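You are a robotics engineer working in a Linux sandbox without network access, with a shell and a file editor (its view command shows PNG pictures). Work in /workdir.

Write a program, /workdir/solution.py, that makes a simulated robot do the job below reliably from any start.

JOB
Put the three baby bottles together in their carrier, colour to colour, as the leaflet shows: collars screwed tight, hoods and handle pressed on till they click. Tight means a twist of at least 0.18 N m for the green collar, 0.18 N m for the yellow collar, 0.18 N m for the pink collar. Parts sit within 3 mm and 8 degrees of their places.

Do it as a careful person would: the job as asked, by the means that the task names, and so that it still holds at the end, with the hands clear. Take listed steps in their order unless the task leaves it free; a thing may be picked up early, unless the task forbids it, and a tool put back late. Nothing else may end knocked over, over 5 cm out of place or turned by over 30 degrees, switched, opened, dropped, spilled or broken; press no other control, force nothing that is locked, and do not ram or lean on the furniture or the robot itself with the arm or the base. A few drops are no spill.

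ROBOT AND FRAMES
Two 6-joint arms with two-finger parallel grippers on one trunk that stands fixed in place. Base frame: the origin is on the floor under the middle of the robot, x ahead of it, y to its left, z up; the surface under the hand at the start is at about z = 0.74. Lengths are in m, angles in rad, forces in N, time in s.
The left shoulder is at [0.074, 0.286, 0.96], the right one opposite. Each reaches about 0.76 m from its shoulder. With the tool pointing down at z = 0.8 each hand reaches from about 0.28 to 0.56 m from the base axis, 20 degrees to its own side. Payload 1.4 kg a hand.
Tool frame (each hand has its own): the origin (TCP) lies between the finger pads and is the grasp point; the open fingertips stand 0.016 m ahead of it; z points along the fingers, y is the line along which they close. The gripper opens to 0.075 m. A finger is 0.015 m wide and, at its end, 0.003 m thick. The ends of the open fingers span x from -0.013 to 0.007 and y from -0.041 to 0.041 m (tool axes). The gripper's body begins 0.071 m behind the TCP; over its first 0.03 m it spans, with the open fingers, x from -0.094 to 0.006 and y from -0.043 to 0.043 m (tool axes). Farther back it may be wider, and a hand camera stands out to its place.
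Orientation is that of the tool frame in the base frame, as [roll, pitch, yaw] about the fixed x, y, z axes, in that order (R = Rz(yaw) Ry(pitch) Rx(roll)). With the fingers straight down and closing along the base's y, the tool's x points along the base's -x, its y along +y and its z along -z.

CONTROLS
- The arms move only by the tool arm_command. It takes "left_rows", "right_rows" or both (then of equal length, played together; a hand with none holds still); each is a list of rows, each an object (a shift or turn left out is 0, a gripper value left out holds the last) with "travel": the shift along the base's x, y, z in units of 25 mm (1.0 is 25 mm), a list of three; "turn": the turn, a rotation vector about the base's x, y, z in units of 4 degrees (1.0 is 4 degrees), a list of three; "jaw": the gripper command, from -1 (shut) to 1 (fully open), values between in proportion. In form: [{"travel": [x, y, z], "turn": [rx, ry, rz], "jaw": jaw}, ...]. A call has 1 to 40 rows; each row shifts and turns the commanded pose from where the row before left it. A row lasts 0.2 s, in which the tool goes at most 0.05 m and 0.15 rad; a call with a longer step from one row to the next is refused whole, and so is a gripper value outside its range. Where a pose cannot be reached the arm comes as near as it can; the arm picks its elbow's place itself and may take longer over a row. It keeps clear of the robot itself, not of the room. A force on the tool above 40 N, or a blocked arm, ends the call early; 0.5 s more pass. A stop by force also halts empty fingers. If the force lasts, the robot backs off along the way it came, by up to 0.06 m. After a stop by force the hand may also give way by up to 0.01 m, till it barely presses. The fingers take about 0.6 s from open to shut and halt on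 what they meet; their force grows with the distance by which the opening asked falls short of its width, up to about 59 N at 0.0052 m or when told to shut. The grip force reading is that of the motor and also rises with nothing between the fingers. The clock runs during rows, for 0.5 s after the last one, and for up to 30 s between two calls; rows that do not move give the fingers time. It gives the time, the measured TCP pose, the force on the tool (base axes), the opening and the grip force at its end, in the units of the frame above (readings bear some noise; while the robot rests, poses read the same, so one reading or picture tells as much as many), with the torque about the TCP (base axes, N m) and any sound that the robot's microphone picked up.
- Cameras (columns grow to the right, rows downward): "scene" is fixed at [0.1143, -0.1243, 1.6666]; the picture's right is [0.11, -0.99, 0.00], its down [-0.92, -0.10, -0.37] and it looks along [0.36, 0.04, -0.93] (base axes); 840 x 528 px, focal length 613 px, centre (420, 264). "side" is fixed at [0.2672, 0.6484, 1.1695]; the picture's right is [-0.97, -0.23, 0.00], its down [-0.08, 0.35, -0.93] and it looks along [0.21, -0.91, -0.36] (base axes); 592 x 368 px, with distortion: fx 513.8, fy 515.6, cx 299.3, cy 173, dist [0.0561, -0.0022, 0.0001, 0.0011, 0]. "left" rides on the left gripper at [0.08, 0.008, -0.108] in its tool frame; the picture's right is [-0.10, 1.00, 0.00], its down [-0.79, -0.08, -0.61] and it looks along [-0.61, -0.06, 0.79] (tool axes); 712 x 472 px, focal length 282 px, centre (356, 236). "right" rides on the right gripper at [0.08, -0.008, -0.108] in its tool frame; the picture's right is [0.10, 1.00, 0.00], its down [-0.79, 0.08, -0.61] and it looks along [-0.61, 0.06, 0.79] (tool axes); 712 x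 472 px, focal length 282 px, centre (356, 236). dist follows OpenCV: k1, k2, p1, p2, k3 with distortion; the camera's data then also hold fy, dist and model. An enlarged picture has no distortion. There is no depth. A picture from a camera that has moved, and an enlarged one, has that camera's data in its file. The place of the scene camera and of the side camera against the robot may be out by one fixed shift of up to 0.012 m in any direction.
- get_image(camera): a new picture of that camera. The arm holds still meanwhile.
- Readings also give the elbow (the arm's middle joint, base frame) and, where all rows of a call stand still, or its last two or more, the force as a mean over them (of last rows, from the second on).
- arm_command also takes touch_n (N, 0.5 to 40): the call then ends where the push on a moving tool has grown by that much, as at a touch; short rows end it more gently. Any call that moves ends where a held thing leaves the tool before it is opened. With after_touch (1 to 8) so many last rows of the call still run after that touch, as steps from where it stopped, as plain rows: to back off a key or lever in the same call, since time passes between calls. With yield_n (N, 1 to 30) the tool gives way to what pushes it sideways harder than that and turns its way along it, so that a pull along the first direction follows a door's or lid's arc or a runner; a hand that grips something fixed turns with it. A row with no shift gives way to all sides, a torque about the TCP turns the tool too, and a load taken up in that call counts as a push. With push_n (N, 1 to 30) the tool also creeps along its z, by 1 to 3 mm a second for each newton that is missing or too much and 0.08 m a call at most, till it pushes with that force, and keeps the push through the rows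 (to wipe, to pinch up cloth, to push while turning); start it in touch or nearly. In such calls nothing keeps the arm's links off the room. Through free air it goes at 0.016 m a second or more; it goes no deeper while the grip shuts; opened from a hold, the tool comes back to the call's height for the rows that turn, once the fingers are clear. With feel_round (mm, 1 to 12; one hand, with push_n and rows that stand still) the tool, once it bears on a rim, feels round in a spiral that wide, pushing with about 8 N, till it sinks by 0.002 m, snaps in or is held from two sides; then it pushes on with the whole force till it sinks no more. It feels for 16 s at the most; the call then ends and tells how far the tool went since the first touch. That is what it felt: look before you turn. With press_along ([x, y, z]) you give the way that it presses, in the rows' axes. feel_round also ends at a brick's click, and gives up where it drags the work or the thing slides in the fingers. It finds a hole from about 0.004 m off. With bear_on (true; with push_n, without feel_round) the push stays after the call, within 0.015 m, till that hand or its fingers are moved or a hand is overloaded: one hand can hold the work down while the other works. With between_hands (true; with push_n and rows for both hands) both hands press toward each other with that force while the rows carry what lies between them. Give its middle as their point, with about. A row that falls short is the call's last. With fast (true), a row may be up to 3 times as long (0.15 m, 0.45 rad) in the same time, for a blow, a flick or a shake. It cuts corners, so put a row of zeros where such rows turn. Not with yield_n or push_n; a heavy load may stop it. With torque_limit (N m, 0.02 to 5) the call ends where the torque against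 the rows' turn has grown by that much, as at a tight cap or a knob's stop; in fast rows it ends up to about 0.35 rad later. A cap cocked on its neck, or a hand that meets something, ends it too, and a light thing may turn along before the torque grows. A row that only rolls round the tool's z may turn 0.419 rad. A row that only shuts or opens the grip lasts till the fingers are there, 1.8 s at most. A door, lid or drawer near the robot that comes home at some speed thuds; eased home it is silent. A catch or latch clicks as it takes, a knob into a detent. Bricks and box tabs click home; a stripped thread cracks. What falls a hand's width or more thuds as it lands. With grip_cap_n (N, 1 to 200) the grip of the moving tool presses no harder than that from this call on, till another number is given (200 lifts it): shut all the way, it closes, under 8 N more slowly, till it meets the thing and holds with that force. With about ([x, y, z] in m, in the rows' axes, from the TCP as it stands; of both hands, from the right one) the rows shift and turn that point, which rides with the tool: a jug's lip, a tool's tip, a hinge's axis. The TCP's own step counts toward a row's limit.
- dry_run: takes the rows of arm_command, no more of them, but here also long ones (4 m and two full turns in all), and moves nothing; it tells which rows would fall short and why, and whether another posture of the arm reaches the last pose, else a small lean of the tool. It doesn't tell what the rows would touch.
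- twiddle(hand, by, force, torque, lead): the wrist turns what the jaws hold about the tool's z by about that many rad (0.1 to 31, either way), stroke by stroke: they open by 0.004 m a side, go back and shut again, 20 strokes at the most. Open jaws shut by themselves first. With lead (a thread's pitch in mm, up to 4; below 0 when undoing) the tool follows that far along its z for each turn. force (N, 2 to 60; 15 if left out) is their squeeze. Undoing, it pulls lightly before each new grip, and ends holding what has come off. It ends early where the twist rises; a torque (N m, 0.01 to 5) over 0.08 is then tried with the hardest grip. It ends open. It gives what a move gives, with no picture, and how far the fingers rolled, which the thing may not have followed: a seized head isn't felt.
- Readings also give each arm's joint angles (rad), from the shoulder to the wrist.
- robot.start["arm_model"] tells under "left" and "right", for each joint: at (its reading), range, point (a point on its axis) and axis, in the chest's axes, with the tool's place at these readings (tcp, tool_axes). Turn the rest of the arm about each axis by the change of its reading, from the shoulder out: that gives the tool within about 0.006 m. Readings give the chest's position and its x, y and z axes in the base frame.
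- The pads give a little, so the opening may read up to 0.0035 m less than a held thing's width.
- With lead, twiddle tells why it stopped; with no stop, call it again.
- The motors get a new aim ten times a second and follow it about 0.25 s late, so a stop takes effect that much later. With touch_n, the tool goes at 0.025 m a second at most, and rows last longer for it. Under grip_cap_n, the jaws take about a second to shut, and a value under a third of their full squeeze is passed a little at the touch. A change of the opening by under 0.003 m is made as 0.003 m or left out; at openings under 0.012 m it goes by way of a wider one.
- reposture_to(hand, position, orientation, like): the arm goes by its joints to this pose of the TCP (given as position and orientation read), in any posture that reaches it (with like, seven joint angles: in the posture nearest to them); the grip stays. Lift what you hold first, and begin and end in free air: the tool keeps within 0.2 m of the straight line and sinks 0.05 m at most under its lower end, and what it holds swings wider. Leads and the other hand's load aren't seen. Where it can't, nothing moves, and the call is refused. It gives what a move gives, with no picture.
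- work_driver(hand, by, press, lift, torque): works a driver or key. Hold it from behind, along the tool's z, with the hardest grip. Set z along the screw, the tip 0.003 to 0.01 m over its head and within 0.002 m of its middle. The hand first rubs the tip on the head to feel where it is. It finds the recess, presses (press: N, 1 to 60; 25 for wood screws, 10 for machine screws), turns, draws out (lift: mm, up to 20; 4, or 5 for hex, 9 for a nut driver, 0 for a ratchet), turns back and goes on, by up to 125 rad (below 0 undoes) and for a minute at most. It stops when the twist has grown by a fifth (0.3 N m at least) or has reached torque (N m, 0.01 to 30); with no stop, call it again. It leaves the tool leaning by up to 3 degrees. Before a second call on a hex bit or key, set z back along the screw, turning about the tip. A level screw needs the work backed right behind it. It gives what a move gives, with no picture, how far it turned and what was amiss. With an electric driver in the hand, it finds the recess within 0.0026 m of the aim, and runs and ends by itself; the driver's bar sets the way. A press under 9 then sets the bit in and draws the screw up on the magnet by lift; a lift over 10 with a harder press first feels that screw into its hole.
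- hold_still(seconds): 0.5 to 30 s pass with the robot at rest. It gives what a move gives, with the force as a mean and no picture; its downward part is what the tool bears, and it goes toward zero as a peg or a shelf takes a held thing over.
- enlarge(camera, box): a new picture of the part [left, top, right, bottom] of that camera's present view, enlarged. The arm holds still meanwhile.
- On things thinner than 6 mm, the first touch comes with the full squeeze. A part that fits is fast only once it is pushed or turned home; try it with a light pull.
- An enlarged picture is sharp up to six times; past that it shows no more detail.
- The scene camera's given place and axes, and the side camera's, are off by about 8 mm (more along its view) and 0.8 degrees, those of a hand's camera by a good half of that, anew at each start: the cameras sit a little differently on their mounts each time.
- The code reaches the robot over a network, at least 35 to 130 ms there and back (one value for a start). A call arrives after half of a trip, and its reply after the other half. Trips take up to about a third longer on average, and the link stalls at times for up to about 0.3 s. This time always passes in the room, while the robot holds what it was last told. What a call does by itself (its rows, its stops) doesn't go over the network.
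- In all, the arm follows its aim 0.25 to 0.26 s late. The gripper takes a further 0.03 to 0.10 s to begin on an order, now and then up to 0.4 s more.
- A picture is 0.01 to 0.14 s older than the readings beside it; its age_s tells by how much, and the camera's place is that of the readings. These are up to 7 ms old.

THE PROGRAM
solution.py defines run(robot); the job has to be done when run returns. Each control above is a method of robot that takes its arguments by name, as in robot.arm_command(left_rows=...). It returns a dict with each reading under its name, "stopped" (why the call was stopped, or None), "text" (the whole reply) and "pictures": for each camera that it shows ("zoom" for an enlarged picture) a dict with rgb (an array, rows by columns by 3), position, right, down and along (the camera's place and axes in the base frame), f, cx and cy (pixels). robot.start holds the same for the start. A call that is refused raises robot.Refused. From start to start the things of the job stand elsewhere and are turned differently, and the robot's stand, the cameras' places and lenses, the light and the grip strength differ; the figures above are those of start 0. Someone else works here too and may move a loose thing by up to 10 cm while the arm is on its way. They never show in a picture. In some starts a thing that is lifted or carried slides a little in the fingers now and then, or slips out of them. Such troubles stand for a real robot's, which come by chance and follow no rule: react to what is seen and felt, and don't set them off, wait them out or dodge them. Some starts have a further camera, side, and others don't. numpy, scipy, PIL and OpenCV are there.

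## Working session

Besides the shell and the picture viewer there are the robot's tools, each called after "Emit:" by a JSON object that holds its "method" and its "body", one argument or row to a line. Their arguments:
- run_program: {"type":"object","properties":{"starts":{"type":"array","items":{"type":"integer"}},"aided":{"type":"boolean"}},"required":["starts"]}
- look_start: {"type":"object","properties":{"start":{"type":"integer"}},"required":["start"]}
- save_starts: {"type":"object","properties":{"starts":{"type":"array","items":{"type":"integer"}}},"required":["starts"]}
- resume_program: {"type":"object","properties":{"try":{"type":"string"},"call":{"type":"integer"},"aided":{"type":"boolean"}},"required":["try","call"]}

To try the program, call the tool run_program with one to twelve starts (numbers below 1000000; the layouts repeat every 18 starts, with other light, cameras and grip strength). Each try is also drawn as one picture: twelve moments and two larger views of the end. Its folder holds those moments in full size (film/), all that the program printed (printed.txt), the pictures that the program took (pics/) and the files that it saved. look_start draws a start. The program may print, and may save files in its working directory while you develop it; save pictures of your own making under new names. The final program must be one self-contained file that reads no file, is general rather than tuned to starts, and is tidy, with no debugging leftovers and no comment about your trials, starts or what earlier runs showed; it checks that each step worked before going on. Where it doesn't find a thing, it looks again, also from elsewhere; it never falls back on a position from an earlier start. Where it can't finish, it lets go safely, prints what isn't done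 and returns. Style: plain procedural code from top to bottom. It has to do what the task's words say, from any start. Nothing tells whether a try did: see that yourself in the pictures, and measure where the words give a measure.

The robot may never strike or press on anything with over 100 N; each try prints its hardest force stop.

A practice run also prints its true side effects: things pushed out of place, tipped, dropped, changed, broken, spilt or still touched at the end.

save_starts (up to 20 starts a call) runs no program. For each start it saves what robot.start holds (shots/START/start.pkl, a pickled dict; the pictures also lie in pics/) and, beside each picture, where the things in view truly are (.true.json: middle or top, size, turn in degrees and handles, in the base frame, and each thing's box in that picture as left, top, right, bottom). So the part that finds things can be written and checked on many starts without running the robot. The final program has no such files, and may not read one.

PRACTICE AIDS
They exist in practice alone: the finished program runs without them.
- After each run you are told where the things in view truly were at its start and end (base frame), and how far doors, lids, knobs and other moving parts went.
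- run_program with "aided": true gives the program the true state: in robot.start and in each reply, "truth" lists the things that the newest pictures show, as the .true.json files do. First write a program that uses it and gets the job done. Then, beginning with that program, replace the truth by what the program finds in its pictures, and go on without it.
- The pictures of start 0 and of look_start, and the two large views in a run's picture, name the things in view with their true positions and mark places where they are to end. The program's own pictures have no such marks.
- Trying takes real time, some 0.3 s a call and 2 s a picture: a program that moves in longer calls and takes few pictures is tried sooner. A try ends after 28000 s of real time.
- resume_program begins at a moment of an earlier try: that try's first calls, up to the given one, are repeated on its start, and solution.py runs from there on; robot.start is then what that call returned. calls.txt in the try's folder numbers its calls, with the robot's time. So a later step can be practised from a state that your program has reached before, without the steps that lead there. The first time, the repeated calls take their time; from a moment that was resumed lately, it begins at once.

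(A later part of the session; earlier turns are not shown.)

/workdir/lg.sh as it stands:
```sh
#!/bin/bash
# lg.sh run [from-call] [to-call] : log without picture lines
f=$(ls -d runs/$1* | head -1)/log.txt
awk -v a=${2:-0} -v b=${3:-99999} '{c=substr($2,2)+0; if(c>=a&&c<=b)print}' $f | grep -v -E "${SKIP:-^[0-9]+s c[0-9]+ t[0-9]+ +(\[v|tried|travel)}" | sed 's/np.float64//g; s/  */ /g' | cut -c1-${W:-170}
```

```bash
cd /workdir; df -h . | tail -1; du -sh runs; ls runs | tail -5; du -sh runs/037*; ls runs/037* | head -30; cat dev/tools.py; free -m
```

```text
/dev/vda        252G  4.1G   78G   5% /
2.4G	runs
037_start25
038_start14
038_start25
039_start14
039_start25
401M	runs/037_start14
125M	runs/037_start23
405M	runs/037_start25
runs/037_start14:
c103.pkl
c128.pkl
c141.pkl
c151.pkl
c155.pkl
c169.pkl
c182.pkl
c197.pkl
c216.pkl
c23.pkl
c231.pkl
c253.pkl
c268.pkl
c275.pkl
c294.pkl
c314.pkl
c333.pkl
c346.pkl
c35.pkl
c361.pkl
c376.pkl
c389.pkl
c407.pkl
c427.pkl
c439.pkl
c46.pkl
c499.pkl
c574.pkl
c588.pkl
import sys,pickle,time; sys.path.insert(0,'/workdir/src'); sys.path.insert(0,'/workdir/dev')
from i_steps import *
np.set_printoptions(precision=2,suppress=True,linewidth=200)
def truth_parts(truth):
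    out=[]
    for t in truth:
        w=t['name'].split(); kind={'insert':'vent'}.get(w[-1],w[-1])
        if kind not in SHAPES and kind!='carrier': continue
        c={'vent':'blue','teat':'amber','carrier':'white'}.get(kind,w[0])
        out.append((kind,c,pose([t['centre'][0],t['centre'][1],t['foot_top_z'][0]],rot(UP*t['yaw']*DEG) if kind=='carrier' else np.eye(3)),t))
    return out
def from_truth(truth,s=0.001):
    for kind,c,T,t in truth_parts(truth):
        job['parts'].append(add_part(kind,c,T,[s,s,.0002,.001,.001,.01 if kind=='carrier' else 0]))
def draw(view,name,parts=None,scale=1):
    im=np.ascontiguousarray(np.clip(view['rgb'][:,:,::-1]*255,0,255).astype(np.uint8))
    if scale!=1: im=cv2.resize(im,None,fx=scale,fy=scale,interpolation=cv2.INTER_CUBIC)
    fr=all_frames(); view['T']=camera_frame(view['camera'],fr)[0]; pcs=solids(fr)
    for p in parts or job['parts']:
        T=part_frame(p,fr)[0]; u=None
        for c,e in visible_edges(view,p,fr,pcs):
            U=project(view,apply(T,e['points']))[0]
            for u in U: cv2.circle(im,tuple(int(t) for t in((u+.5)*scale-.5)*8),7,(0,0,255) if p['fit']>.5 else (255,255,0),-1,cv2.LINE_AA,3)
        if u is not None: cv2.putText(im,f"{p['fit']:.2f}",tuple(int(t) for t in U.mean(0)*scale),0,.45,(255,255,255),1,cv2.LINE_AA)
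    job['n']=job.get('n',0)+1
    cv2.putText(im,f"{job['n']} {name}",(4,14),0,.5,(255,0,255),1,cv2.LINE_AA)
    cv2.imwrite(f"v{job['n']:03d}.jpg",im,[1,88])
def save(name):
    pickle.dump({k:v for k,v in job.items() if k not in('robot','reply')},open(name+'.pkl','wb'))
def load(robot,path):
    job.update(pickle.load(open(path,'rb'))); job.update(robot=robot,reply=robot.start)
def get_part(kind,colour=None,near=None):
    c=[p for p in job['parts'] if p['kind']==kind and colour in(None,p['colour'])]
    if near is not None: c.sort(key=lambda p:np.linalg.norm(part_pose(p)[:2,3]-near[:2]))
    return c[0]
def truth_now(kind,near,cam='scene'):
    tr=[t for t in truth_parts(job['robot'].get_image(camera=cam)['truth']) if t[0]==kind]
    t=min(tr,key=lambda t:np.linalg.norm(t[2][:3,3]-near))[3]
    return {k:t[k] for k in('name','centre','yaw','tilt','foot_top_z')}
def status(h):
    r=job['reply']; return f"t{r['t']:.1f} F{np.round(r[h+'_ft_force'],1)} M{np.round(r[h+'_moment'],2)} w{r[h+'_width']} g{r[h+'_gripper_force']} {r['stopped'] or ''} {r.get('sound','')}"
def calibrate(hand):
    f=add_part('fingers','black',np.eye(4),np.zeros(6),hand)
    v=take_picture(hand,tool_pose(hand)[:3,3],2); observe(v,[f]); draw(v,'fingers',[f]); print(hand,'eye',job['x'][job['mount slot'][hand]]*1e3,f['fit'])
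def at(h,p,tilt,dyaw=0): p=np.array(p); return pose(p,leaning(heading(h,p)+dyaw*DEG,tilt*DEG))
def rep(p): T=part_pose(p); return f"{p['name']} {np.round(T[:3,3]*1e3,1)} tilt {np.round(T[:2,2]/DEG,1)} fit {p['fit']:.2f}/{p['seen']}"
def keep(view,name):
    job.setdefault('kept',[]); d={k:v for k,v in job.items() if k not in('robot','kept','log','dev')}; d['reply']={k:v for k,v in job['reply'].items() if k not in('pictures','truth')}
    v={k:view[k] for k in('camera','f','centre','T')}; v['rgb']=np.clip(view['rgb']*255,0,255).round().astype(np.uint8)
    pickle.dump((v,d),open(f"k_{name}.pkl",'wb'))
def unkeep(path):
    v,d=pickle.load(open(path,'rb')); job.clear(); job.update(d); v['rgb']=v['rgb'].astype(np.float32)/255; return v

def torques(h):
    r=job['reply']; T=read_pose(h); a=posture(h,T); J=np.c_[np.cross(a['axes'],T[:3,3]-a['points']),a['axes']]
    return J@np.r_[r[h+'_ft_force'],r[h+'_moment']]
def merge(base,p,z):
    base['pieces'].append((p['kind'],p['colour'],UP*z)); job['parts']=[q for q in job['parts'] if q is not p]

def truths(cam,names):
    tr=job['robot'].get_image(camera=cam)['truth']
    return ' | '.join(f"{t['name'].split()[-1]} {np.round(np.array(t['centre'][:2])*1e3).astype(int)} z{t['foot_top_z'][0]} y{t['yaw']} t{t['tilt']}" for n in names for t in tr if t['name']==n)
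               total        used        free      shared  buff/cache   available
Mem:            3984         358        3433          13         422        3626
Swap:              0           0           0
```

Emit:
{"method": "run_program", "body": {
  "starts": [36,37,39,40,44,45],
  "aided": true
}}

```text
start 36: the program ran to its end; ended at 768 s after 443 calls; force stops 0; side effects: none; picture: runs/040_start36/film.png
truly, at the start (base frame, m): bottle carrier middle [0.541, -0.102, 0.753], turned -91.0 degrees; green baby bottle middle [0.564, 0.07, 0.796], turned 32.0 degrees; vent insert middle [0.27, -0.057, 0.749], turned 95.0 degrees; bottle teat middle [0.403, 0.004, 0.758], turned 17.0 degrees; yellow baby bottle middle [0.419, 0.123, 0.796], turned 146.0 degrees; vent insert middle [0.299, -0.263, 0.749], turned 97.0 degrees; bottle teat middle [0.339, 0.101, 0.758], turned -174.0 degrees; pink baby bottle middle [0.655, 0.108, 0.796], turned -172.0 degrees; vent insert middle [0.641, -0.209, 0.749], turned 138.0 degrees; bottle teat middle [0.636, -0.132, 0.758], turned -140.0 degrees; green collar middle [0.323, 0.011, 0.749], turned -106.0 degrees; green hood middle [0.628, -0.334, 0.763], turned -98.0 degrees; yellow collar middle [0.379, -0.071, 0.749], turned 63.0 degrees; yellow hood middle [0.482, -0.278, 0.763], turned 141.0 degrees; pink collar middle [0.397, -0.252, 0.749], turned -83.0 degrees; pink hood middle [0.302, -0.17, 0.763], turned -168.0 degrees
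truly, at the end (base frame, m): bottle carrier middle [0.536, -0.098, 0.753], turned -93.0 degrees; green baby bottle middle [0.521, -0.022, 0.803], turned 24.0 degrees; vent insert middle [0.513, -0.174, 0.857], turned 10.0 degrees; bottle teat middle [0.513, -0.174, 0.879], turned -50.0 degrees; yellow baby bottle middle [0.516, -0.098, 0.803], turned 113.0 degrees; vent insert middle [0.521, -0.022, 0.857], turned 160.0 degrees; bottle teat middle [0.521, -0.022, 0.879], turned -173.0 degrees; pink baby bottle middle [0.513, -0.174, 0.803], turned 169.0 degrees; vent insert middle [0.516, -0.098, 0.857], turned 157.0 degrees; bottle teat middle [0.628, -0.068, 0.758], turned -150.0 degrees; green collar middle [0.323, 0.011, 0.749], turned -106.0 degrees; green hood middle [0.628, -0.334, 0.763], turned -98.0 degrees; yellow collar middle [0.379, -0.071, 0.749], turned 63.0 degrees; yellow hood middle [0.482, -0.278, 0.763], turned 141.0 degrees; pink collar middle [0.397, -0.252, 0.749], turned -83.0 degrees; pink hood middle [0.302, -0.17, 0.763], turned -168.0 degrees
ilt=0.68 turn=0.87 0.0065 <shift c424>
c425 SHIFT amber teat [ 0.619 -0.066  0.74 ] [0.    0.001 1.   ] cost=11.30 hand=right tilt=0.68 turn=0.87 0.0065 <shift c425>
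c426 SHIFT amber teat [ 0.619 -0.066  0.74 ] [0.    0.001 1.   ] cost=11.30 hand=right tilt=0.68 turn=0.87 0.0065 <shift c426>
c427 SHIFT amber teat [ 0.619 -0.066  0.74 ] [0.    0.001 1.   ] cost=11.30 hand=right tilt=0.68 turn=0.87 0.0065 <shift c427>
c428 SHIFT amber teat [ 0.619 -0.066  0.74 ] [0.    0.001 1.   ] cost=11.30 hand=right tilt=0.68 turn=0.87 0.0065 <shift c428>
c429 SHIFT amber teat [ 0.619 -0.066  0.74 ] [0.    0.001 1.   ] cost=11.30 hand=right tilt=0.68 turn=0.87 0.0065 <shift c429>
c430 SHIFT amber teat [ 0.619 -0.066  0.74 ] [0.    0.001 1.   ] cost=11.30 hand=right tilt=0.68 turn=0.87 0.0065 <shift c430>
c431 SHIFT amber teat [ 0.619 -0.066  0.74 ] [0.    0.001 1.   ] cost=11.30 hand=right tilt=0.68 turn=0.87 0.0065 <shift c431>
c432 SHIFT amber teat [ 0.619 -0.066  0.74 ] [0.    0.001 1.   ] cost=11.30 hand=right tilt=0.68 turn=0.87 0.0065 <shift c432>
c433 SHIFT amber teat [ 0.619 -0.066  0.74 ] [0.    0.001 1.   ] cost=11.30 hand=right tilt=0.68 turn=0.87 0.0065 <shift c433>
c434 SHIFT amber teat [ 0.619 -0.066  0.74 ] [0.    0.001 1.   ] cost=11.30 hand=right tilt=0.68 turn=0.87 0.0065 <shift c434>
c435 SHIFT amber teat [ 0.619 -0.066  0.74 ] [0.    0.001 1.   ] cost=11.30 hand=right tilt=0.68 turn=0.87 0.0065 <shift c435>
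c436 SHIFT amber teat [ 0.619 -0.066  0.74 ] [0.    0.001 1.   ] cost=11.30 hand=right tilt=0.68 turn=0.87 0.0065 <shift c436>
c437 SHIFT amber teat [ 0.619 -0.066  0.74 ] [0.    0.001 1.   ] cost=11.30 hand=right tilt=0.68 turn=0.87 0.0065 <shift c437>
c438 SHIFT amber teat [ 0.619 -0.066  0.74 ] [0.    0.001 1.   ] cost=11.30 hand=right tilt=0.68 turn=0.87 0.0065 <shift c438>
c439 SHIFT amber teat [ 0.619 -0.066  0.74 ] [0.    0.001 1.   ] cost=11.30 hand=right tilt=0.68 turn=0.87 0.0065 <shift c439>
c440 SHIFT amber teat [ 0.619 -0.066  0.74 ] [0.    0.001 1.   ] cost=11.30 hand=right tilt=0.68 turn=0.87 0.0065 <shift c440>
c441 SHIFT amber teat [ 0.619 -0.066  0.74 ] [0.    0.001 1.   ] cost=11.30 hand=right tilt=0.68 turn=0.87 0.0065 <shift c441>
Not done: yellow teat, green collar, yellow collar, pink collar, green hood, yellow hood, pink hood, white handle, tightening the green collar, tightening the yellow collar, tightening the pink collar
real 832s calls 443 {'get_image': (19, 15), 'arm_command': (312, 417), 'enlarge': (112, 85)} cpu 259

start 37: the program ran to its end; ended at 1392 s after 936 calls; force stops 0; side effects: none; picture: runs/040_start37/film.png
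truly, at the start (base frame, m): bottle carrier middle [0.572, -0.084, 0.753], turned -99.0 degrees; green baby bottle middle [0.524, 0.099, 0.796], turned 173.0 degrees; vent insert middle [0.319, 0.154, 0.749], turned -89.0 degrees; bottle teat middle [0.357, -0.099, 0.758], turned -41.0 degrees; yellow baby bottle middle [0.444, 0.123, 0.796], turned 29.0 degrees; vent insert middle [0.351, -0.248, 0.749], turned 83.0 degrees; bottle teat middle [0.457, -0.036, 0.758], turned 23.0 degrees; pink baby bottle middle [0.652, 0.102, 0.796], turned -32.0 degrees; vent insert middle [0.343, -0.18, 0.749], turned -159.0 degrees; bottle teat middle [0.516, -0.269, 0.758], turned 111.0 degrees; green collar middle [0.445, -0.263, 0.749], turned 10.0 degrees; green hood middle [0.463, -0.34, 0.763], turned 61.0 degrees; yellow collar middle [0.357, -0.021, 0.749], turned -168.0 degrees; yellow hood middle [0.607, -0.291, 0.763], turned -66.0 degrees; pink collar middle [0.449, -0.148, 0.749], turned 171.0 degrees; pink hood middle [0.364, -0.348, 0.763], turned 89.0 degrees
truly, at the end (base frame, m): bottle carrier middle [0.569, -0.086, 0.753], turned -99.0 degrees; green baby bottle middle [0.561, -0.008, 0.803], turned -110.0 degrees; vent insert middle [0.55, -0.083, 0.857], turned -110.0 degrees; bottle teat middle [0.562, -0.007, 0.879], turned 106.0 degrees; yellow baby bottle middle [0.55, -0.083, 0.803], turned 123.0 degrees; vent insert middle [0.538, -0.158, 0.857], turned -165.0 degrees; bottle teat middle [0.551, -0.083, 0.879], turned 46.0 degrees; pink baby bottle middle [0.538, -0.158, 0.803], turned 86.0 degrees; vent insert middle [0.561, -0.007, 0.857], turned 47.0 degrees; bottle teat middle [0.538, -0.158, 0.879], turned 150.0 degrees; green collar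 middle [0.561, -0.008, 0.858], turned -173.0 degrees; green hood middle [0.463, -0.34, 0.763], turned 61.0 degrees; yellow collar middle [0.55, -0.083, 0.858], turned -121.0 degrees; yellow hood middle [0.55, -0.083, 0.882], turned 8.0 degrees; pink collar middle [0.538, -0.158, 0.858], turned -104.0 degrees; pink hood middle [0.364, -0.348, 0.763], turned 89.0 degrees
c934 TROUBLE ^
  File "/workdir/src/i_steps.py", line 413, in advance
    fit_one(kind, open_seats(kind))
    ~~~~~~~^^^^^^^^^^^^^^^^^^^^^^^^
  File "/workdir/src/i_steps.py", line 401, in fit_one
    deli
Stopped: the yellow hood doesn't click
Not done: green hood, yellow hood, pink hood, white handle
real 1757s calls 936 {'get_image': (26, 19), 'arm_command': (644, 1343), 'enlarge': (266, 202)} cpu 159

start 39: the program ran to its end; ended at 1708 s after 1049 calls; force stops 0; side effects: none; picture: runs/040_start39/film.png
truly, at the start (base frame, m): bottle carrier middle [0.623, 0.047, 0.753], turned -91.0 degrees; green baby bottle middle [0.514, 0.225, 0.796], turned -10.0 degrees; vent insert middle [0.387, 0.011, 0.749], turned 104.0 degrees; bottle teat middle [0.529, 0.289, 0.758], turned -88.0 degrees; yellow baby bottle middle [0.385, 0.099, 0.796], turned -64.0 degrees; vent insert middle [0.536, -0.037, 0.749], turned -1.0 degrees; bottle teat middle [0.391, -0.088, 0.758], turned 126.0 degrees; pink baby bottle middle [0.73, 0.255, 0.796], turned 29.0 degrees; vent insert middle [0.376, -0.242, 0.749], turned 49.0 degrees; bottle teat middle [0.464, -0.051, 0.758], turned -78.0 degrees; green collar middle [0.493, 0.131, 0.749], turned -9.0 degrees; green hood middle [0.736, -0.076, 0.763], turned -151.0 degrees; yellow collar middle [0.347, 0.234, 0.749], turned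 96.0 degrees; yellow hood middle [0.62, -0.163, 0.763], turned -79.0 degrees; pink collar middle [0.521, 0.043, 0.749], turned 142.0 degrees; pink hood middle [0.48, -0.152, 0.763], turned 91.0 degrees
truly, at the end (base frame, m): bottle carrier middle [0.618, 0.046, 0.753], turned -91.0 degrees; green baby bottle middle [0.599, 0.121, 0.803], turned 86.0 degrees; vent insert middle [0.599, 0.121, 0.857], turned -104.0 degrees; bottle teat middle [0.6, 0.046, 0.879], turned -140.0 degrees; yellow baby bottle middle [0.599, 0.045, 0.803], turned -8.0 degrees; vent insert middle [0.598, -0.03, 0.857], turned 144.0 degrees; bottle teat middle [0.6, 0.121, 0.879], turned -165.0 degrees; pink baby bottle middle [0.598, -0.03, 0.803], turned 106.0 degrees; vent insert middle [0.6, 0.046, 0.857], turned -156.0 degrees; bottle teat middle [0.598, -0.03, 0.879], turned -61.0 degrees; green collar middle [0.599, 0.121, 0.858], turned 60.0 degrees; green hood middle [0.736, -0.076, 0.763], turned -151.0 degrees; yellow collar middle [0.599, 0.045, 0.858], turned 102.0 degrees; yellow hood middle [0.62, -0.163, 0.763], turned -79.0 degrees; pink collar middle [0.598, -0.03, 0.858], turned -112.0 degrees; pink hood middle [0.598, -0.03, 0.882], turned 98.0 degrees
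c169 ASKEW pink bottle 0.6 -4.8 0.1 0.94 TRUE [0.601, -0.029] z0.747 y12.0 t0
c761 NOT HELD yellow collar 0.0437 20.20 0.41
c764 FORGET yellow collar [0.358 0.224 0.755]
c782 NOT OVER False 0.98 0.0000
c816 ASKEW yellow collar 1.0 3.2 1.4 0.44 TRUE [0.6, 0.046] z0.855 y7.0 t11
c822 NOT ROUND yellow collar None 0.48
c1047 TROUBLE ~^^
  File "/workdir/src/i_steps.py", line 413, in advance
    fit_one(kind, open_seats(kind))
    ~~~~~~~^^^^^^^^^^^^^^^^^^^^^^^^
  File "/workdir/src/i_steps.py", line 401, in fit_one
    de
Stopped: the pink hood doesn't click
Not done: green hood, yellow hood, pink hood, white handle
real 2113s calls 1049 {'get_image': (33, 24), 'arm_command': (719, 1617), 'enlarge': (297, 242)} cpu 190

start 40: the program ran to its end; ended at 1904 s after 1182 calls; force stops 0; side effects: none; picture: runs/040_start40/film.png
truly, at the start (base frame, m): bottle carrier middle [0.483, -0.005, 0.753], turned -90.0 degrees; green baby bottle middle [0.426, 0.183, 0.796], turned -94.0 degrees; vent insert middle [0.334, 0.121, 0.749], turned -102.0 degrees; bottle teat middle [0.323, 0.246, 0.758], turned -63.0 degrees; yellow baby bottle middle [0.312, 0.056, 0.796], turned -90.0 degrees; vent insert middle [0.322, -0.191, 0.749], turned -168.0 degrees; bottle teat middle [0.25, 0.211, 0.758], turned -69.0 degrees; pink baby bottle middle [0.498, 0.222, 0.796], turned -102.0 degrees; vent insert middle [0.238, -0.317, 0.749], turned 177.0 degrees; bottle teat middle [0.312, -0.254, 0.758], turned 117.0 degrees; green collar middle [0.388, -0.056, 0.749], turned 171.0 degrees; green hood middle [0.524, -0.23, 0.763], turned -78.0 degrees; yellow collar middle [0.585, -0.009, 0.749], turned 146.0 degrees; yellow hood middle [0.421, -0.236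, 0.763], turned 53.0 degrees; pink collar middle [0.31, -0.068, 0.749], turned 44.0 degrees; pink hood middle [0.235, -0.082, 0.763], turned 27.0 degrees
truly, at the end (base frame, m): bottle carrier middle [0.481, -0.006, 0.753], turned -91.0 degrees; green baby bottle middle [0.462, 0.07, 0.803], turned -27.0 degrees; vent insert middle [0.462, -0.005, 0.857], turned -11.0 degrees; bottle teat middle [0.462, -0.005, 0.879], turned -5.0 degrees; yellow baby bottle middle [0.462, -0.005, 0.803], turned -19.0 degrees; vent insert middle [0.462, 0.07, 0.857], turned -83.0 degrees; bottle teat middle [0.461, -0.083, 0.879], turned -58.0 degrees; pink baby bottle middle [0.46, -0.082, 0.803], turned -24.0 degrees; vent insert middle [0.46, -0.082, 0.857], turned 64.0 degrees; bottle teat middle [0.463, 0.07, 0.879], turned -68.0 degrees; green collar middle [0.462, 0.07, 0.858], turned -131.0 degrees; green hood middle [0.524, -0.23, 0.763], turned -78.0 degrees; yellow collar middle [0.462, -0.005, 0.858], turned -175.0 degrees; yellow hood middle [0.462, -0.005, 0.882], turned 70.0 degrees; pink collar middle [0.46, -0.082, 0.858], turned 139.0 degrees; pink hood middle [0.235, -0.082, 0.763], turned 27.0 degrees
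c199 MOVED blue vent [ 0.324 -0.195  0.74 ] [ 0.256 -0.149  0.74 ] [v60 right ]
c247 NOT ROUND blue vent out of reach 0.89
c395 FORGET amber teat [0.32 0.02 0.74]
c490 ASKEW amber teat 1.1 0.5 0.2 1.00 TRUE [0.463, 0.07] z0.861 y169.0 t0
c1180 TROUBLE ^
  File "/workdir/src/i_steps.py", line 413, in advance
    fit_one(kind, open_seats(kind))
    ~~~~~~~^^^^^^^^^^^^^^^^^^^^^^^^
  File "/workdir/src/i_steps.py", line 401, in fit_one
    deli
Stopped: the yellow hood doesn't click
Not done: green hood, yellow hood, pink hood, white handle
real 2423s calls 1182 {'get_image': (31, 23), 'arm_command': (839, 1915), 'enlarge': (312, 255)} cpu 196

start 44: the program ran to its end; ended at 914 s after 567 calls; force stops 0; side effects: none; picture: runs/040_start44/film.png
truly, at the start (base frame, m): bottle carrier middle [0.532, -0.005, 0.753], turned -90.0 degrees; green baby bottle middle [0.268, 0.244, 0.796], turned -174.0 degrees; vent insert middle [0.375, -0.191, 0.749], turned 129.0 degrees; bottle teat middle [0.419, 0.252, 0.758], turned 154.0 degrees; yellow baby bottle middle [0.403, 0.176, 0.796], turned 4.0 degrees; vent insert middle [0.355, -0.1, 0.749], turned 127.0 degrees; bottle teat middle [0.282, 0.041, 0.758], turned 10.0 degrees; pink baby bottle middle [0.501, 0.217, 0.796], turned 82.0 degrees; vent insert middle [0.293, -0.233, 0.749], turned 118.0 degrees; bottle teat middle [0.289, 0.176, 0.758], turned 160.0 degrees; green collar middle [0.432, -0.083, 0.749], turned 86.0 degrees; green hood middle [0.586, -0.193, 0.763], turned 2.0 degrees; yellow collar middle [0.37, 0.082, 0.749], turned -52.0 degrees; yellow hood middle [0.443, -0.168, 0.763], turned -84.0 degrees; pink collar middle [0.384, 0.005, 0.749], turned 172.0 degrees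; pink hood middle [0.623, -0.035, 0.763], turned -92.0 degrees
truly, at the end (base frame, m): bottle carrier middle [0.532, -0.005, 0.753], turned -90.0 degrees; green baby bottle middle [0.513, 0.07, 0.803], turned 77.0 degrees; vent insert middle [0.512, -0.005, 0.857], turned 120.0 degrees; bottle teat middle [0.512, -0.005, 0.879], turned 85.0 degrees; yellow baby bottle middle [0.512, -0.006, 0.803], turned -17.0 degrees; vent insert middle [0.606, -0.015, 0.762], turned 163.0 degrees; bottle teat middle [0.512, 0.07, 0.879], turned 53.0 degrees; pink baby bottle middle [0.565, -0.05, 0.78], turned -51.0 degrees; vent insert middle [0.512, 0.071, 0.857], turned -179.0 degrees; bottle teat middle [0.623, -0.001, 0.754], turned 162.0 degrees; green collar middle [0.432, -0.083, 0.749], turned 86.0 degrees; green hood middle [0.586, -0.193, 0.763], turned 2.0 degrees; yellow collar middle [0.37, 0.082, 0.749], turned -52.0 degrees; yellow hood middle [0.443, -0.168, 0.763], turned -84.0 degrees; pink collar middle [0.607, -0.014, 0.762], turned 38.0 degrees; pink hood middle [0.64, -0.041, 0.763], turned -99.0 degrees
c450 NOT TIGHT TRUE [0.565, -0.05] z0.739 y-51.0 t109
c451 LOST pink bottle [ 0.508 -0.073  0.789]
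c454 FORGET pink bottle [ 0.513 -0.072  0.818]
c459 MOVED pink hood [ 0.621 -0.025  0.74 ] [ 0.638 -0.031  0.74 ] [v140 scene ]
c566 TROUBLE Traceback (most recent call last):
  File "/workdir/src/i_steps.py", line 428, in attempt
    step()
    ~~~~^^
  File "/workdir/src/i_steps.py", line 437, in assemble
    if not advance():
  
Stopped: not found: pink bottle
Not done: pink bottle, green collar, yellow collar, green hood, yellow hood, pink hood, white handle, tightening the green collar, tightening the yellow collar, tightening the pink collar
real 984s calls 567 {'get_image': (20, 14), 'arm_command': (342, 540), 'enlarge': (205, 140)} cpu 241

start 45: the program ran to its end; ended at 314 s after 231 calls; force stops 0; side effects: none; picture: runs/040_start45/film.png
truly, at the start (base frame, m): bottle carrier middle [0.577, -0.041, 0.753], turned -89.0 degrees; green baby bottle middle [0.679, -0.091, 0.796], turned 72.0 degrees; vent insert middle [0.691, 0.011, 0.749], turned 72.0 degrees; bottle teat middle [0.471, 0.056, 0.758], turned -146.0 degrees; yellow baby bottle middle [0.348, -0.131, 0.796], turned -104.0 degrees; vent insert middle [0.552, -0.213, 0.749], turned 67.0 degrees; bottle teat middle [0.569, 0.118, 0.758], turned 165.0 degrees; pink baby bottle middle [0.406, 0.171, 0.796], turned 63.0 degrees; vent insert middle [0.326, -0.25, 0.749], turned -136.0 degrees; bottle teat middle [0.384, 0.081, 0.758], turned -65.0 degrees; green collar middle [0.474, -0.117, 0.749], turned -145.0 degrees; green hood middle [0.671, -0.258, 0.763], turned -82.0 degrees; yellow collar middle [0.319, 0.019, 0.749], turned 178.0 degrees; yellow hood middle [0.598, -0.289, 0.763], turned -96.0 degrees; pink collar middle [0.464, -0.02, 0.749],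 turned -180.0 degrees; pink hood middle [0.437, -0.239, 0.763], turned 92.0 degrees
truly, at the end (base frame, m): bottle carrier middle [0.577, -0.041, 0.753], turned -89.0 degrees; green baby bottle middle [0.557, 0.035, 0.803], turned 18.0 degrees; vent insert middle [0.691, 0.011, 0.749], turned 72.0 degrees; bottle teat middle [0.471, 0.056, 0.758], turned -146.0 degrees; yellow baby bottle middle [0.557, -0.041, 0.803], turned -51.0 degrees; vent insert middle [0.558, -0.116, 0.857], turned 106.0 degrees; bottle teat middle [0.569, 0.118, 0.758], turned 165.0 degrees; pink baby bottle middle [0.558, -0.116, 0.803], turned 20.0 degrees; vent insert middle [0.557, 0.035, 0.857], turned -75.0 degrees; bottle teat middle [0.384, 0.081, 0.758], turned -65.0 degrees; green collar middle [0.474, -0.117, 0.749], turned -145.0 degrees; green hood middle [0.671, -0.258, 0.763], turned -82.0 degrees; yellow collar middle [0.319, 0.019, 0.749], turned 178.0 degrees; yellow hood middle [0.598, -0.289, 0.763], turned -96.0 degrees; pink collar middle [0.464, -0.02, 0.749], turned -180.0 degrees; pink hood middle [0.437, -0.239, 0.763], turned 92.0 degrees
c229 SHIFT blue vent [0.685 0.023 0.74 ] [0.002 0.    1.   ] cost=inf None <shift c229>
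c229 TROUBLE Traceback (most recent call last):
  File "/workdir/src/i_steps.py", line 428, in attempt
    step()
    ~~~~^^
  File "/workdir/src/i_steps.py", line 437, in assemble
    if not advance():
  
Stopped: the blue vent is out of reach
Not done: yellow vent, green teat, yellow teat, pink teat, green collar, yellow collar, pink collar, green hood, yellow hood, pink hood, white handle, tightening the green collar, tightening the yellow collar, tightening the pink collar
real 353s calls 231 {'get_image': (12, 10), 'arm_command': (146, 208), 'enlarge': (73, 62)} cpu 54
```

```bash
cd /workdir; SKIP='travel|tried|home|creep' W=220 ./lg.sh 040_start37 885 936
```

```text
1679s c885 t1337 [v265 right ho0.70/216 bo0.91/226 bo0.87/164 ca0.98/42 bo0.78/109]
1679s c885 t1337 off [ 0.9 -0. 3. ] 0.2 True 0.70 0.91
1682s c888 t1340 pre [ 0. -0.1 1.8]
1683s c889 t1340 [v266 left ho0.91/158 bo0.85/239 bo0.66/210 ha0.99/78 bo0.87/484]
1684s c890 t1340 [v267 right ho0.67/216 bo0.91/228 bo0.89/161 ca0.98/43 bo0.79/104]
1684s c890 t1340 off [ 0.2 -0.2 1.9] 0.2 True 0.67 0.91
1687s c892 t1342 [v268 left ho0.87/175 bo0.88/223 bo0.69/236 ha1.00/66 bo0.88/516]
1688s c893 t1342 [v269 right ho0.83/255 bo0.90/222 bo0.90/176 ca0.96/77 bo0.81/117]
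1688s c893 t1342 sits yellow hood 0.5 0.7 0.2 0.83 TRUE [0.549, -0.083] z0.86 y7.0 t0
1691s c896 t1347 [v270 left ho0.85/178 bo0.80/54 ha0.93/97 bo0.91/307]
1692s c897 t1347 [v271 right ho0.88/207 bo0.75/24 bo0.91/225]
1696s c900 t1352 press 5 [-4.1, -1.4, 5.0] [-0.7 -0.6 -1.8]
1698s c901 t1353 press 10 [4.0, 2.6, 10.8] [-0.8 -0.1 -3.1]
1699s c902 t1354 REPLY None snap []
1699s c902 t1354 press 15 [-4.1, -1.1, 10.3] [-3.9 -1.2 -6. ]
1701s c903 t1354 press 20 [-2.9, -1.0, 15.4] [-4.4 -1.4 -7.7]
1703s c904 t1356 REPLY stopped in row 1 (right hand): the arm was blocked (hand on something outside); the commanded pose is now the measured one None []
1708s c907 t1358 [v272 left ho0.85/259 bo0.77/228 bo0.66/232 ha0.94/62 bo0.86/516]
1710s c908 t1358 [v273 right ho0.79/241 bo0.87/215 bo0.85/313 ca0.85/147 bo0.93/84]
1710s c908 t1358 sits yellow hood 0.9 0.1 1.7 0.79 TRUE [0.55, -0.083] z0.859 y8.0 t0
1711s c909 t1358 [v274 left ho0.22/177 bo0.77/56 ha0.98/95 bo0.90/313]
1711s c909 t1358 refit yellow hood 0.82
1713s c910 t1358 [v275 right ho0.59/197 bo0.67/27 bo0.90/229]
1713s c910 t1358 refit yellow hood 0.89
1719s c913 t1365 press 5 [3.6, 3.6, 6.7] [-1.1 -0.8 -2.3]
1721s c914 t1366 press 10 [-6.6, -1.3, 7.6] [-5.3 -1.7 -4.9]
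1722s c915 t1366 press 15 [2.0, 2.2, 16.6] [-6.7 -2.1 -7.1]
1724s c916 t1367 press 20 [-1.0, 1.5, 20.3] [ -8.8 -2.1 -10.8]
1727s c917 t1369 REPLY stopped in row 1 (right hand): the arm was blocked (hand on something outside); the commanded pose is now the measured one None []
1733s c920 t1370 [v276 left ho0.84/257 bo0.82/224 bo0.68/231 ha0.94/66 bo0.87/517]
1734s c921 t1370 [v277 right ho0.91/243 bo0.90/223 bo0.85/299 ca0.92/136 bo0.97/107]
1734s c921 t1370 sits yellow hood 0.4 -0.1 0.7 0.91 TRUE [0.55, -0.083] z0.859 y8.0 t0
1735s c922 t1370 [v278 left ho0.78/175 bo0.80/55 ha0.94/99 bo0.89/313]
1736s c923 t1370 [v279 right ho0.88/190 bo0.61/18 bo0.87/219]
1740s c926 t1378 press 5 [-2.0, -0.3, 5.0] [-0.5 -0.1 -2.1]
1742s c927 t1379 press 10 [-0.9, 0.6, 9.6] [-1.4 -0.7 -3.6]
1744s c928 t1380 press 15 [-1.9, -1.0, 13.5] [-3. 0.1 -6.4]
1745s c929 t1380 press 20 [-0.2, 0.8, 20.3] [ -4.7 -1.6 -10. ]
1748s c930 t1382 REPLY stopped in row 1 (right hand): the arm was blocked (hand on something outside); the commanded pose is now the measured one None []
1752s c933 t1384 [v280 left ho0.83/257 bo0.88/222 bo0.66/236 ha0.97/66 bo0.87/516]
1753s c934 t1384 [v281 right ho0.87/255 bo0.88/222 bo0.91/279 ca0.87/142 bo0.99/94]
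1753s c934 t1384 sits yellow hood 0.3 -0.3 0.7 0.87 TRUE [0.55, -0.083] z0.859 y8.0 t0
1753s c934 t1384 TROUBLE ^
```

```bash
cd /workdir; grep -h REPLY runs/040*/log.txt | cut -d' ' -f4- | cut -c1-150 | sed 's/row [0-9]*/row N/' | sort | uniq -c | sort -rn | head -30; grep -h -i -E "snap|click" runs/040*/log.txt | cut -c1-200; grep -l -i -r "click" runs/0[0-3]*/printed.txt | head; grep -h -i -r -E "click|snap" runs/0[0-3]*/printed.txt | cut -c1-250 | head
```

```text
     46 REPLY None None ["right hand out of reach, approached as far as the arm can: row N (row 1: the arm can't take that pose from this posture; short by 0.
      6 REPLY stopped in row N (right hand): the arm was blocked (hand on something outside); the commanded pose is now the measured one None []
      5 REPLY stopped in row N (right hand): the torque grew by the amount asked; the commanded pose is now the measured one None []
      5 REPLY stopped in row N (left hand): the torque grew by the amount asked; the commanded pose is now the measured one None []
      3 REPLY None snap []
      2 REPLY None None ['right hand out of reach, approached as far as the arm can: row N (row 6: joint 4 at its end (1 is at the shoulder); short by 0.012 m
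      1 REPLY stopped in row N (right hand): the held thing left the tool; the commanded pose is now the measured one None []
      1 REPLY None None ['right hand out of reach, approached as far as the arm can: row N (row 5: the arm is stretched; short by 0.009 m and 0.0 rad)']
      1 REPLY None None ['right hand out of reach, approached as far as the arm can: row N (row 3: the arm is stretched; short by 0.007 m and 0.052 rad)']
      1 REPLY None None ['right hand out of reach, approached as far as the arm can: row N (row 1: the arm is stretched; short by 0.005 m and 0.035 rad)']
      1 REPLY None None ['right hand out of reach, approached as far as the arm can: row N (row 18: the arm is stretched; short by 0.008 m and 0.0 rad)']
      1 REPLY None None ['left hand out of reach, approached as far as the arm can: row N (row 9: joint 4 at its end (1 is at the shoulder); short by 0.01 m a
      1 REPLY None None ['left hand out of reach, approached as far as the arm can: row N (row 8: joint 4 at its end (1 is at the shoulder); short by 0.011 m 
      1 REPLY None None ["right hand out of reach, approached as far as the arm can: row N (row 10: the arm can't take that pose from this posture; short by 
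      1 REPLY None None ["left hand out of reach, approached as far as the arm can: row N (row 1: the arm would meet the robot's body; short by 0.005 m and 0.
1699s c902 t1354 REPLY None snap []
    raise RuntimeError(f"the {hood['name']} doesn't click")
RuntimeError: the yellow hood doesn't click
2055s c1018 t1671 REPLY None snap []
    raise RuntimeError(f"the {hood['name']} doesn't click")
RuntimeError: the pink hood doesn't click
2359s c1145 t1865 REPLY None snap []
    raise RuntimeError(f"the {hood['name']} doesn't click")
RuntimeError: the yellow hood doesn't click
```

```bash
cd /workdir; SKIP='travel|tried|home|creep|pre |\[v' W=220 ./lg.sh 040_start44 330 460
```

```text
488s c332 t457 off [ 0.091 -0.053 1.249] 0.3 True 0.80 0.75
492s c335 t459 sits amber teat 0.2 0.4 0.2 0.99 TRUE [0.513, 0.071] z0.861 y54.0 t0
493s c336 t462 == next amber teat [0.416 0.263] left 2.5 <teat c336>
501s c344 t474 at amber teat left tilt 39 turn 50 miss [0.756 0.037 0.313] 0.95
504s c347 t478 held [ 7.6 -0.1 22.7] [-0.4 1.9] 0.0204 0.95
513s c351 t486 <over c351>
528s c362 t505 off [-0.43 1.245 -0.305] 0.3 True 0.74 0.89
536s c367 t513 off [0.4 0.8 2.1] 0.2 True 0.73 0.89
540s c371 t515 off [0.3 0.1 1.7] 0.2 True 0.81 0.89
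544s c374 t517 sits amber teat 0.2 0.2 0.2 0.98 TRUE [0.512, -0.005] z0.861 y85.0 t0
546s c375 t520 == next pink collar [0.381 0.015] right 1.1 <collar c375>
553s c382 t531 at pink collar right tilt 33 turn 10 miss [0.283 0.727 1.21 ] 0.96
556s c385 t534 held [ 4.5 0.1 18.9] [-0.228 -0.426] 0.0440 0.98
564s c389 t541 <over c389>
566s c391 t541 teat off [-0.473 0.348 0. ] True
587s c402 t564 off [-0.142 0.859 0.943] 0.2 True 0.95 0.77
596s c407 t573 off [-0.3 0.3 3.8] 0.2 True 1.00 0.80
600s c410 t575 sits pink collar 0.4 -0.2 0.1 0.86 TRUE [0.512, -0.081] z0.855 y164.0 t0
601s c411 t578 strokes cost=-3.76 hand=right tilt=0.58 turn=0.87 span=1.57
610s c417 t588 at pink collar right tilt 33 turn 50 miss [ 0.908 -0.316 1.057] 0.98
625s c422 t596 stroke [ -0.7 0.1 107.5] 0.96 TRUE [0.513, -0.081] z0.854 y75.0 t0
643s c430 t611 stroke [ -0.5 0.1 106.7] 0.98 TRUE [0.514, -0.081] z0.853 y-15.0 t0
661s c438 t626 stroke [ -0.5 0. 105.8] 0.96 TRUE [0.513, -0.082] z0.853 y-104.0 t0
662s c439 t628 <twisted c439>
669s c446 t637 at pink bottle right tilt 36 turn 20 miss [-1.4 -0.5 0.4] 0.80
674s c449 t640 held [ 68.8 0.9 104.3] [1.6 0. ] 0.0437 0.89
680s c450 t643 REPLY stopped in row 4 (right hand): the held thing left the tool; the commanded pose is now the measured one None []
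680s c450 t643 NOT TIGHT TRUE [0.565, -0.05] z0.739 y-51.0 t109
681s c451 t645 LOST pink bottle [ 0.508 -0.073 0.789]
684s c454 t651 FORGET pink bottle [ 0.513 -0.072 0.818]
```

View /workdir/runs/040_start44/film.png

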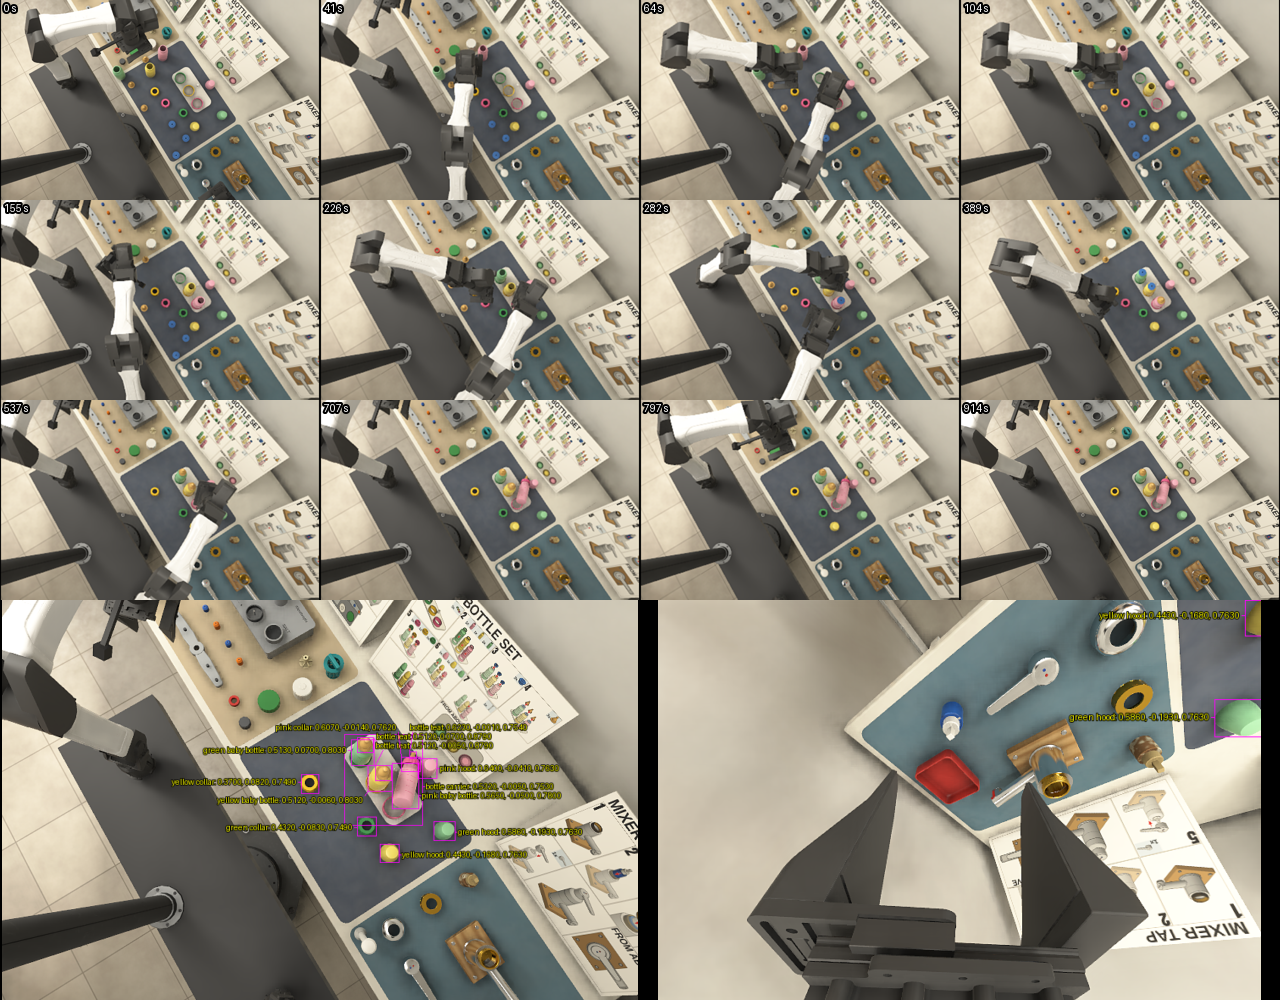

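```bash
cd /workdir; SKIP='xxx' W=250 ./lg.sh 040_start44 446 470; tail -12 runs/040_start44/calls.txt | cut -c1-200; grep -n -E "^ *4(4[6-9]|5[0-4])" runs/040_start44/calls.txt | cut -c1-300
```

```text
669s c446 t637 at pink bottle right tilt 36 turn 20 miss [-1.4 -0.5 0.4] 0.80
674s c449 t640 [v139 right ]
674s c449 t640 held [ 68.8 0.9 104.3] [1.6 0. ] 0.0437 0.89
675s c449 t640 travel right [ 0.406 -0.119 1.189] (21, (0.5942935207479205)) 17
680s c450 t643 REPLY stopped in row 4 (right hand): the held thing left the tool; the commanded pose is now the measured one None []
680s c450 t643 NOT TIGHT TRUE [0.565, -0.05] z0.739 y-51.0 t109
680s c450 t643 travel right [ 0.506 -0.075 0.91 ] (4, (0.1374093283141032)) 3
681s c451 t645 LOST pink bottle [ 0.508 -0.073 0.789]
684s c454 t651 FORGET pink bottle [ 0.513 -0.072 0.818]
685s c454 t651 travel right [ 0.246 -0.467 1.02 ] (1, (0.5574110977394029)) 14
689s c459 t654 tried pink hood 0.77863294 [ 0.636 -0.03 0.74 ] 1.00 True
689s c459 t654 MOVED pink hood [ 0.621 -0.025 0.74 ] [ 0.638 -0.031 0.74 ] [v140 scene ]
702s c459 t654 searched scene ['pink bottle'] [v141 scene ]
702s c459 t654 travel left [0.353 0.238 1. ] (1, (0.26525129722228025)) 8
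716s c464 t668 searched left ['pink bottle'] [v142 left ho0.97/91 ho0.82/72 co0.98/115 co0.97/140 bo0.95/75 ca0.73/312 bo0.81/83]
716s c464 t668 travel left [0.246 0.467 1.02 ] (1, (0.2845220232967534)) 8
719s c465 t678 travel right [ 0.353 -0.238 1. ] (1, (0.2721648896574113)) 8
733s c470 t681 searched right ['pink bottle'] [v143 right ho1.00/107 ho0.99/86 co0.97/120 co0.99/124 ha1.00/11 bo0.91/108 ca0.76/315 bo0.86/167 ho0.75/59]
733s c470 t681 travel right [ 0.246 -0.467 1.02 ] (1, (0.2857417352965597)) 8
556 885.8 s arm_command
557 885.9 s enlarge
558 886.0 s enlarge
559 886.1 s enlarge
560 886.1 s enlarge
561 897.2 s arm_command
562 901.5 s arm_command
563 901.5 s enlarge
564 901.6 s enlarge
565 901.7 s enlarge
566 901.8 s enlarge
567 913.7 s arm_command
446:446 637.4 s arm_command
447:447 638.9 s arm_command
448:448 640.2 s arm_command
449:449 640.3 s enlarge
450:450 643.3 s arm_command
451:451 644.8 s arm_command
452:452 646.2 s arm_command
453:453 648.6 s arm_command
454:454 650.6 s arm_command
```

```bash
cd /workdir; SKIP='tried|home|creep|pre |\[v' W=260 ./lg.sh 040_start36 330 400 | head -50
```

```text
463s c332 t451 off [ 0.6 -0.6 1.7] 0.3 True 0.93 0.90
468s c335 t453 off [ 0.1 -0.2 1.7] 0.7 True 0.93 0.91
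471s c338 t455 sits blue vent 0.4 0.8 0.7 0.96 TRUE [0.518, -0.096] z0.848 y161.0 t0
472s c339 t458 == next amber teat [0.394 0.008] right 1.6 <teat c339>
473s c339 t458 travel left [0.246 0.467 1.02 ] (1, (0.4890424639505388)) 12
475s c340 t462 travel right [ 0.394 -0.001 0.818] (18, (0.37319946717184116)) 12
480s c345 t468 at amber teat right tilt 42 turn 50 miss [ 0.5 -0.5 1.5] 0.96
483s c348 t472 held [ 7.4 0.2 21.3] [0. 0.8] 0.0201 0.97
483s c348 t472 travel right [ 0.498 -0.176 0.904] (32, (0.5357486674105977)) 16
487s c349 t477 travel left [ 0.392 -0.034 0.928] (3, (0.6527631729890601)) 15
492s c352 t481 <over c352>
498s c357 t487 off [-0.257 0.217 0.679] 0.2 True 0.95 0.67
502s c360 t489 sits amber teat 0.8 -0.1 0.0 0.95 TRUE [0.516, -0.174] z0.861 y-49.0 t0
503s c361 t492 == next amber teat [ 0.627 -0.13 ] right 2.1 <teat c361>
503s c361 t492 travel left [0.246 0.467 1.02 ] (4, (0.6638589063552126)) 16
506s c362 t496 travel right [ 0.622 -0.137 0.818] (9, (0.3417126685509826)) 9
508s c364 t499 == next amber teat [ 0.622 -0.088] right 2.5 <teat c364>
508s c364 t499 travel right [ 0.618 -0.095 0.818] (3, (0.3219172795127097)) 3
511s c366 t501 == next amber teat [ 0.619 -0.066] right 3.6 <teat c366>
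511s c366 t501 travel right [ 0.616 -0.074 0.818] (1, (0.18542499076938349)) 4
512s c367 t504 REPLY None None ['right hand out of reach, approached as far as the arm can: row 3 (row 3: the arm is stretched; short by 0.007 m and 0.052 rad)']
512s c367 t504 == next amber teat [ 0.619 -0.066] right 6.6 <teat c367>
513s c367 t504 travel right [ 0.616 -0.074 0.818] (1, (0.10762477933450769)) 2
513s c368 t505 REPLY None None ['right hand out of reach, approached as far as the arm can: row 1 (row 1: the arm is stretched; short by 0.005 m and 0.035 rad)']
514s c368 t505 == next amber teat [0.331 0.105] left 7.3 <teat c368>
514s c368 t505 travel right [ 0.246 -0.467 1.02 ] (8, (1.2283139593364012)) 22
516s c369 t511 travel left [0.327 0.111 0.818] (22, (0.9339181220142649)) 20
523s c374 t519 at amber teat left tilt 36 turn -20 miss [ 0.935 -0.189 0.277] 0.94
526s c377 t524 held [ 6.5 -0.1 23.3] [-0.22 -0.25] 0.0208 0.92
527s c377 t524 travel left [ 0.509 -0.012 0.906] (226, (2.761905488843844)) 21
532s c378 t530 travel right [ 0.399 -0.158 0.928] (1, (0.398892972739356)) 13
537s c381 t533 <over c381>
545s c390 t542 off [0.121 0.32 0.847] 0.3 True 0.87 0.83
549s c393 t544 sits amber teat 0.2 -0.0 0.1 1.00 TRUE [0.522, -0.021] z0.861 y-173.0 t0
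550s c394 t546 == next amber teat [ 0.619 -0.066] right 9.6 <teat c394>
550s c394 t546 travel left [0.246 0.467 1.02 ] (4, (0.6888381386264918)) 16
553s c395 t551 travel right [ 0.616 -0.075 0.818] (61, (1.129246577103555)) 13
554s c396 t554 REPLY None None ["right hand out of reach, approached as far as the arm can: row 10 (row 10: the arm can't take that pose from this posture; short by 0.01 m and 0.0 rad"]
555s c396 t554 == next amber teat [ 0.619 -0.066] right 12.6 <teat c396>
559s c396 t554 SHIFT amber teat [ 0.619 -0.066 0.74 ] [0. 0.001 1. ] cost=11.28 hand=right tilt=0.68 turn=0.87 0.0065 <shift c396>
559s c396 t554 travel right [ 0.616 -0.074 0.818] (1, (0.30367639680154335)) 3
561s c397 t558 REPLY None None ["right hand out of reach, approached as far as the arm can: row 1 (row 1: the arm can't take that pose from this posture; short by 0.026 m and 0.035 ra"]
561s c397 t558 == next amber teat [ 0.619 -0.066] right 15.6 <teat c397>
565s c397 t558 SHIFT amber teat [ 0.619 -0.066 0.74 ] [0. 0.001 1. ] cost=11.28 hand=right tilt=0.68 turn=0.87 0.0065 <shift c397>
566s c397 t558 travel right [ 0.616 -0.074 0.818] (1, (0.260269152187424)) 3
568s c398 t564 REPLY None None ["right hand out of reach, approached as far as the arm can: row 1 (row 1: the arm can't take that pose from this posture; short by 0.017 m and 0.035 ra"]
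568s c398 t564 == next amber teat [ 0.619 -0.066] right 18.7 <teat c398>
573s c398 t564 SHIFT amber teat [ 0.619 -0.066 0.74 ] [0. 0.001 1. ] cost=11.28 hand=right tilt=0.68 turn=0.87 0.0065 <shift c398>
574s c398 t564 travel right [ 0.616 -0.074 0.818] (1, (0.26432294277014573)) 2
576s c399 t569 REPLY None None ["right hand out of reach, approached as far as the arm can: row 1 (row 1: the arm can't take that pose from this posture; short by 0.012 m and 0.017 ra"]
```

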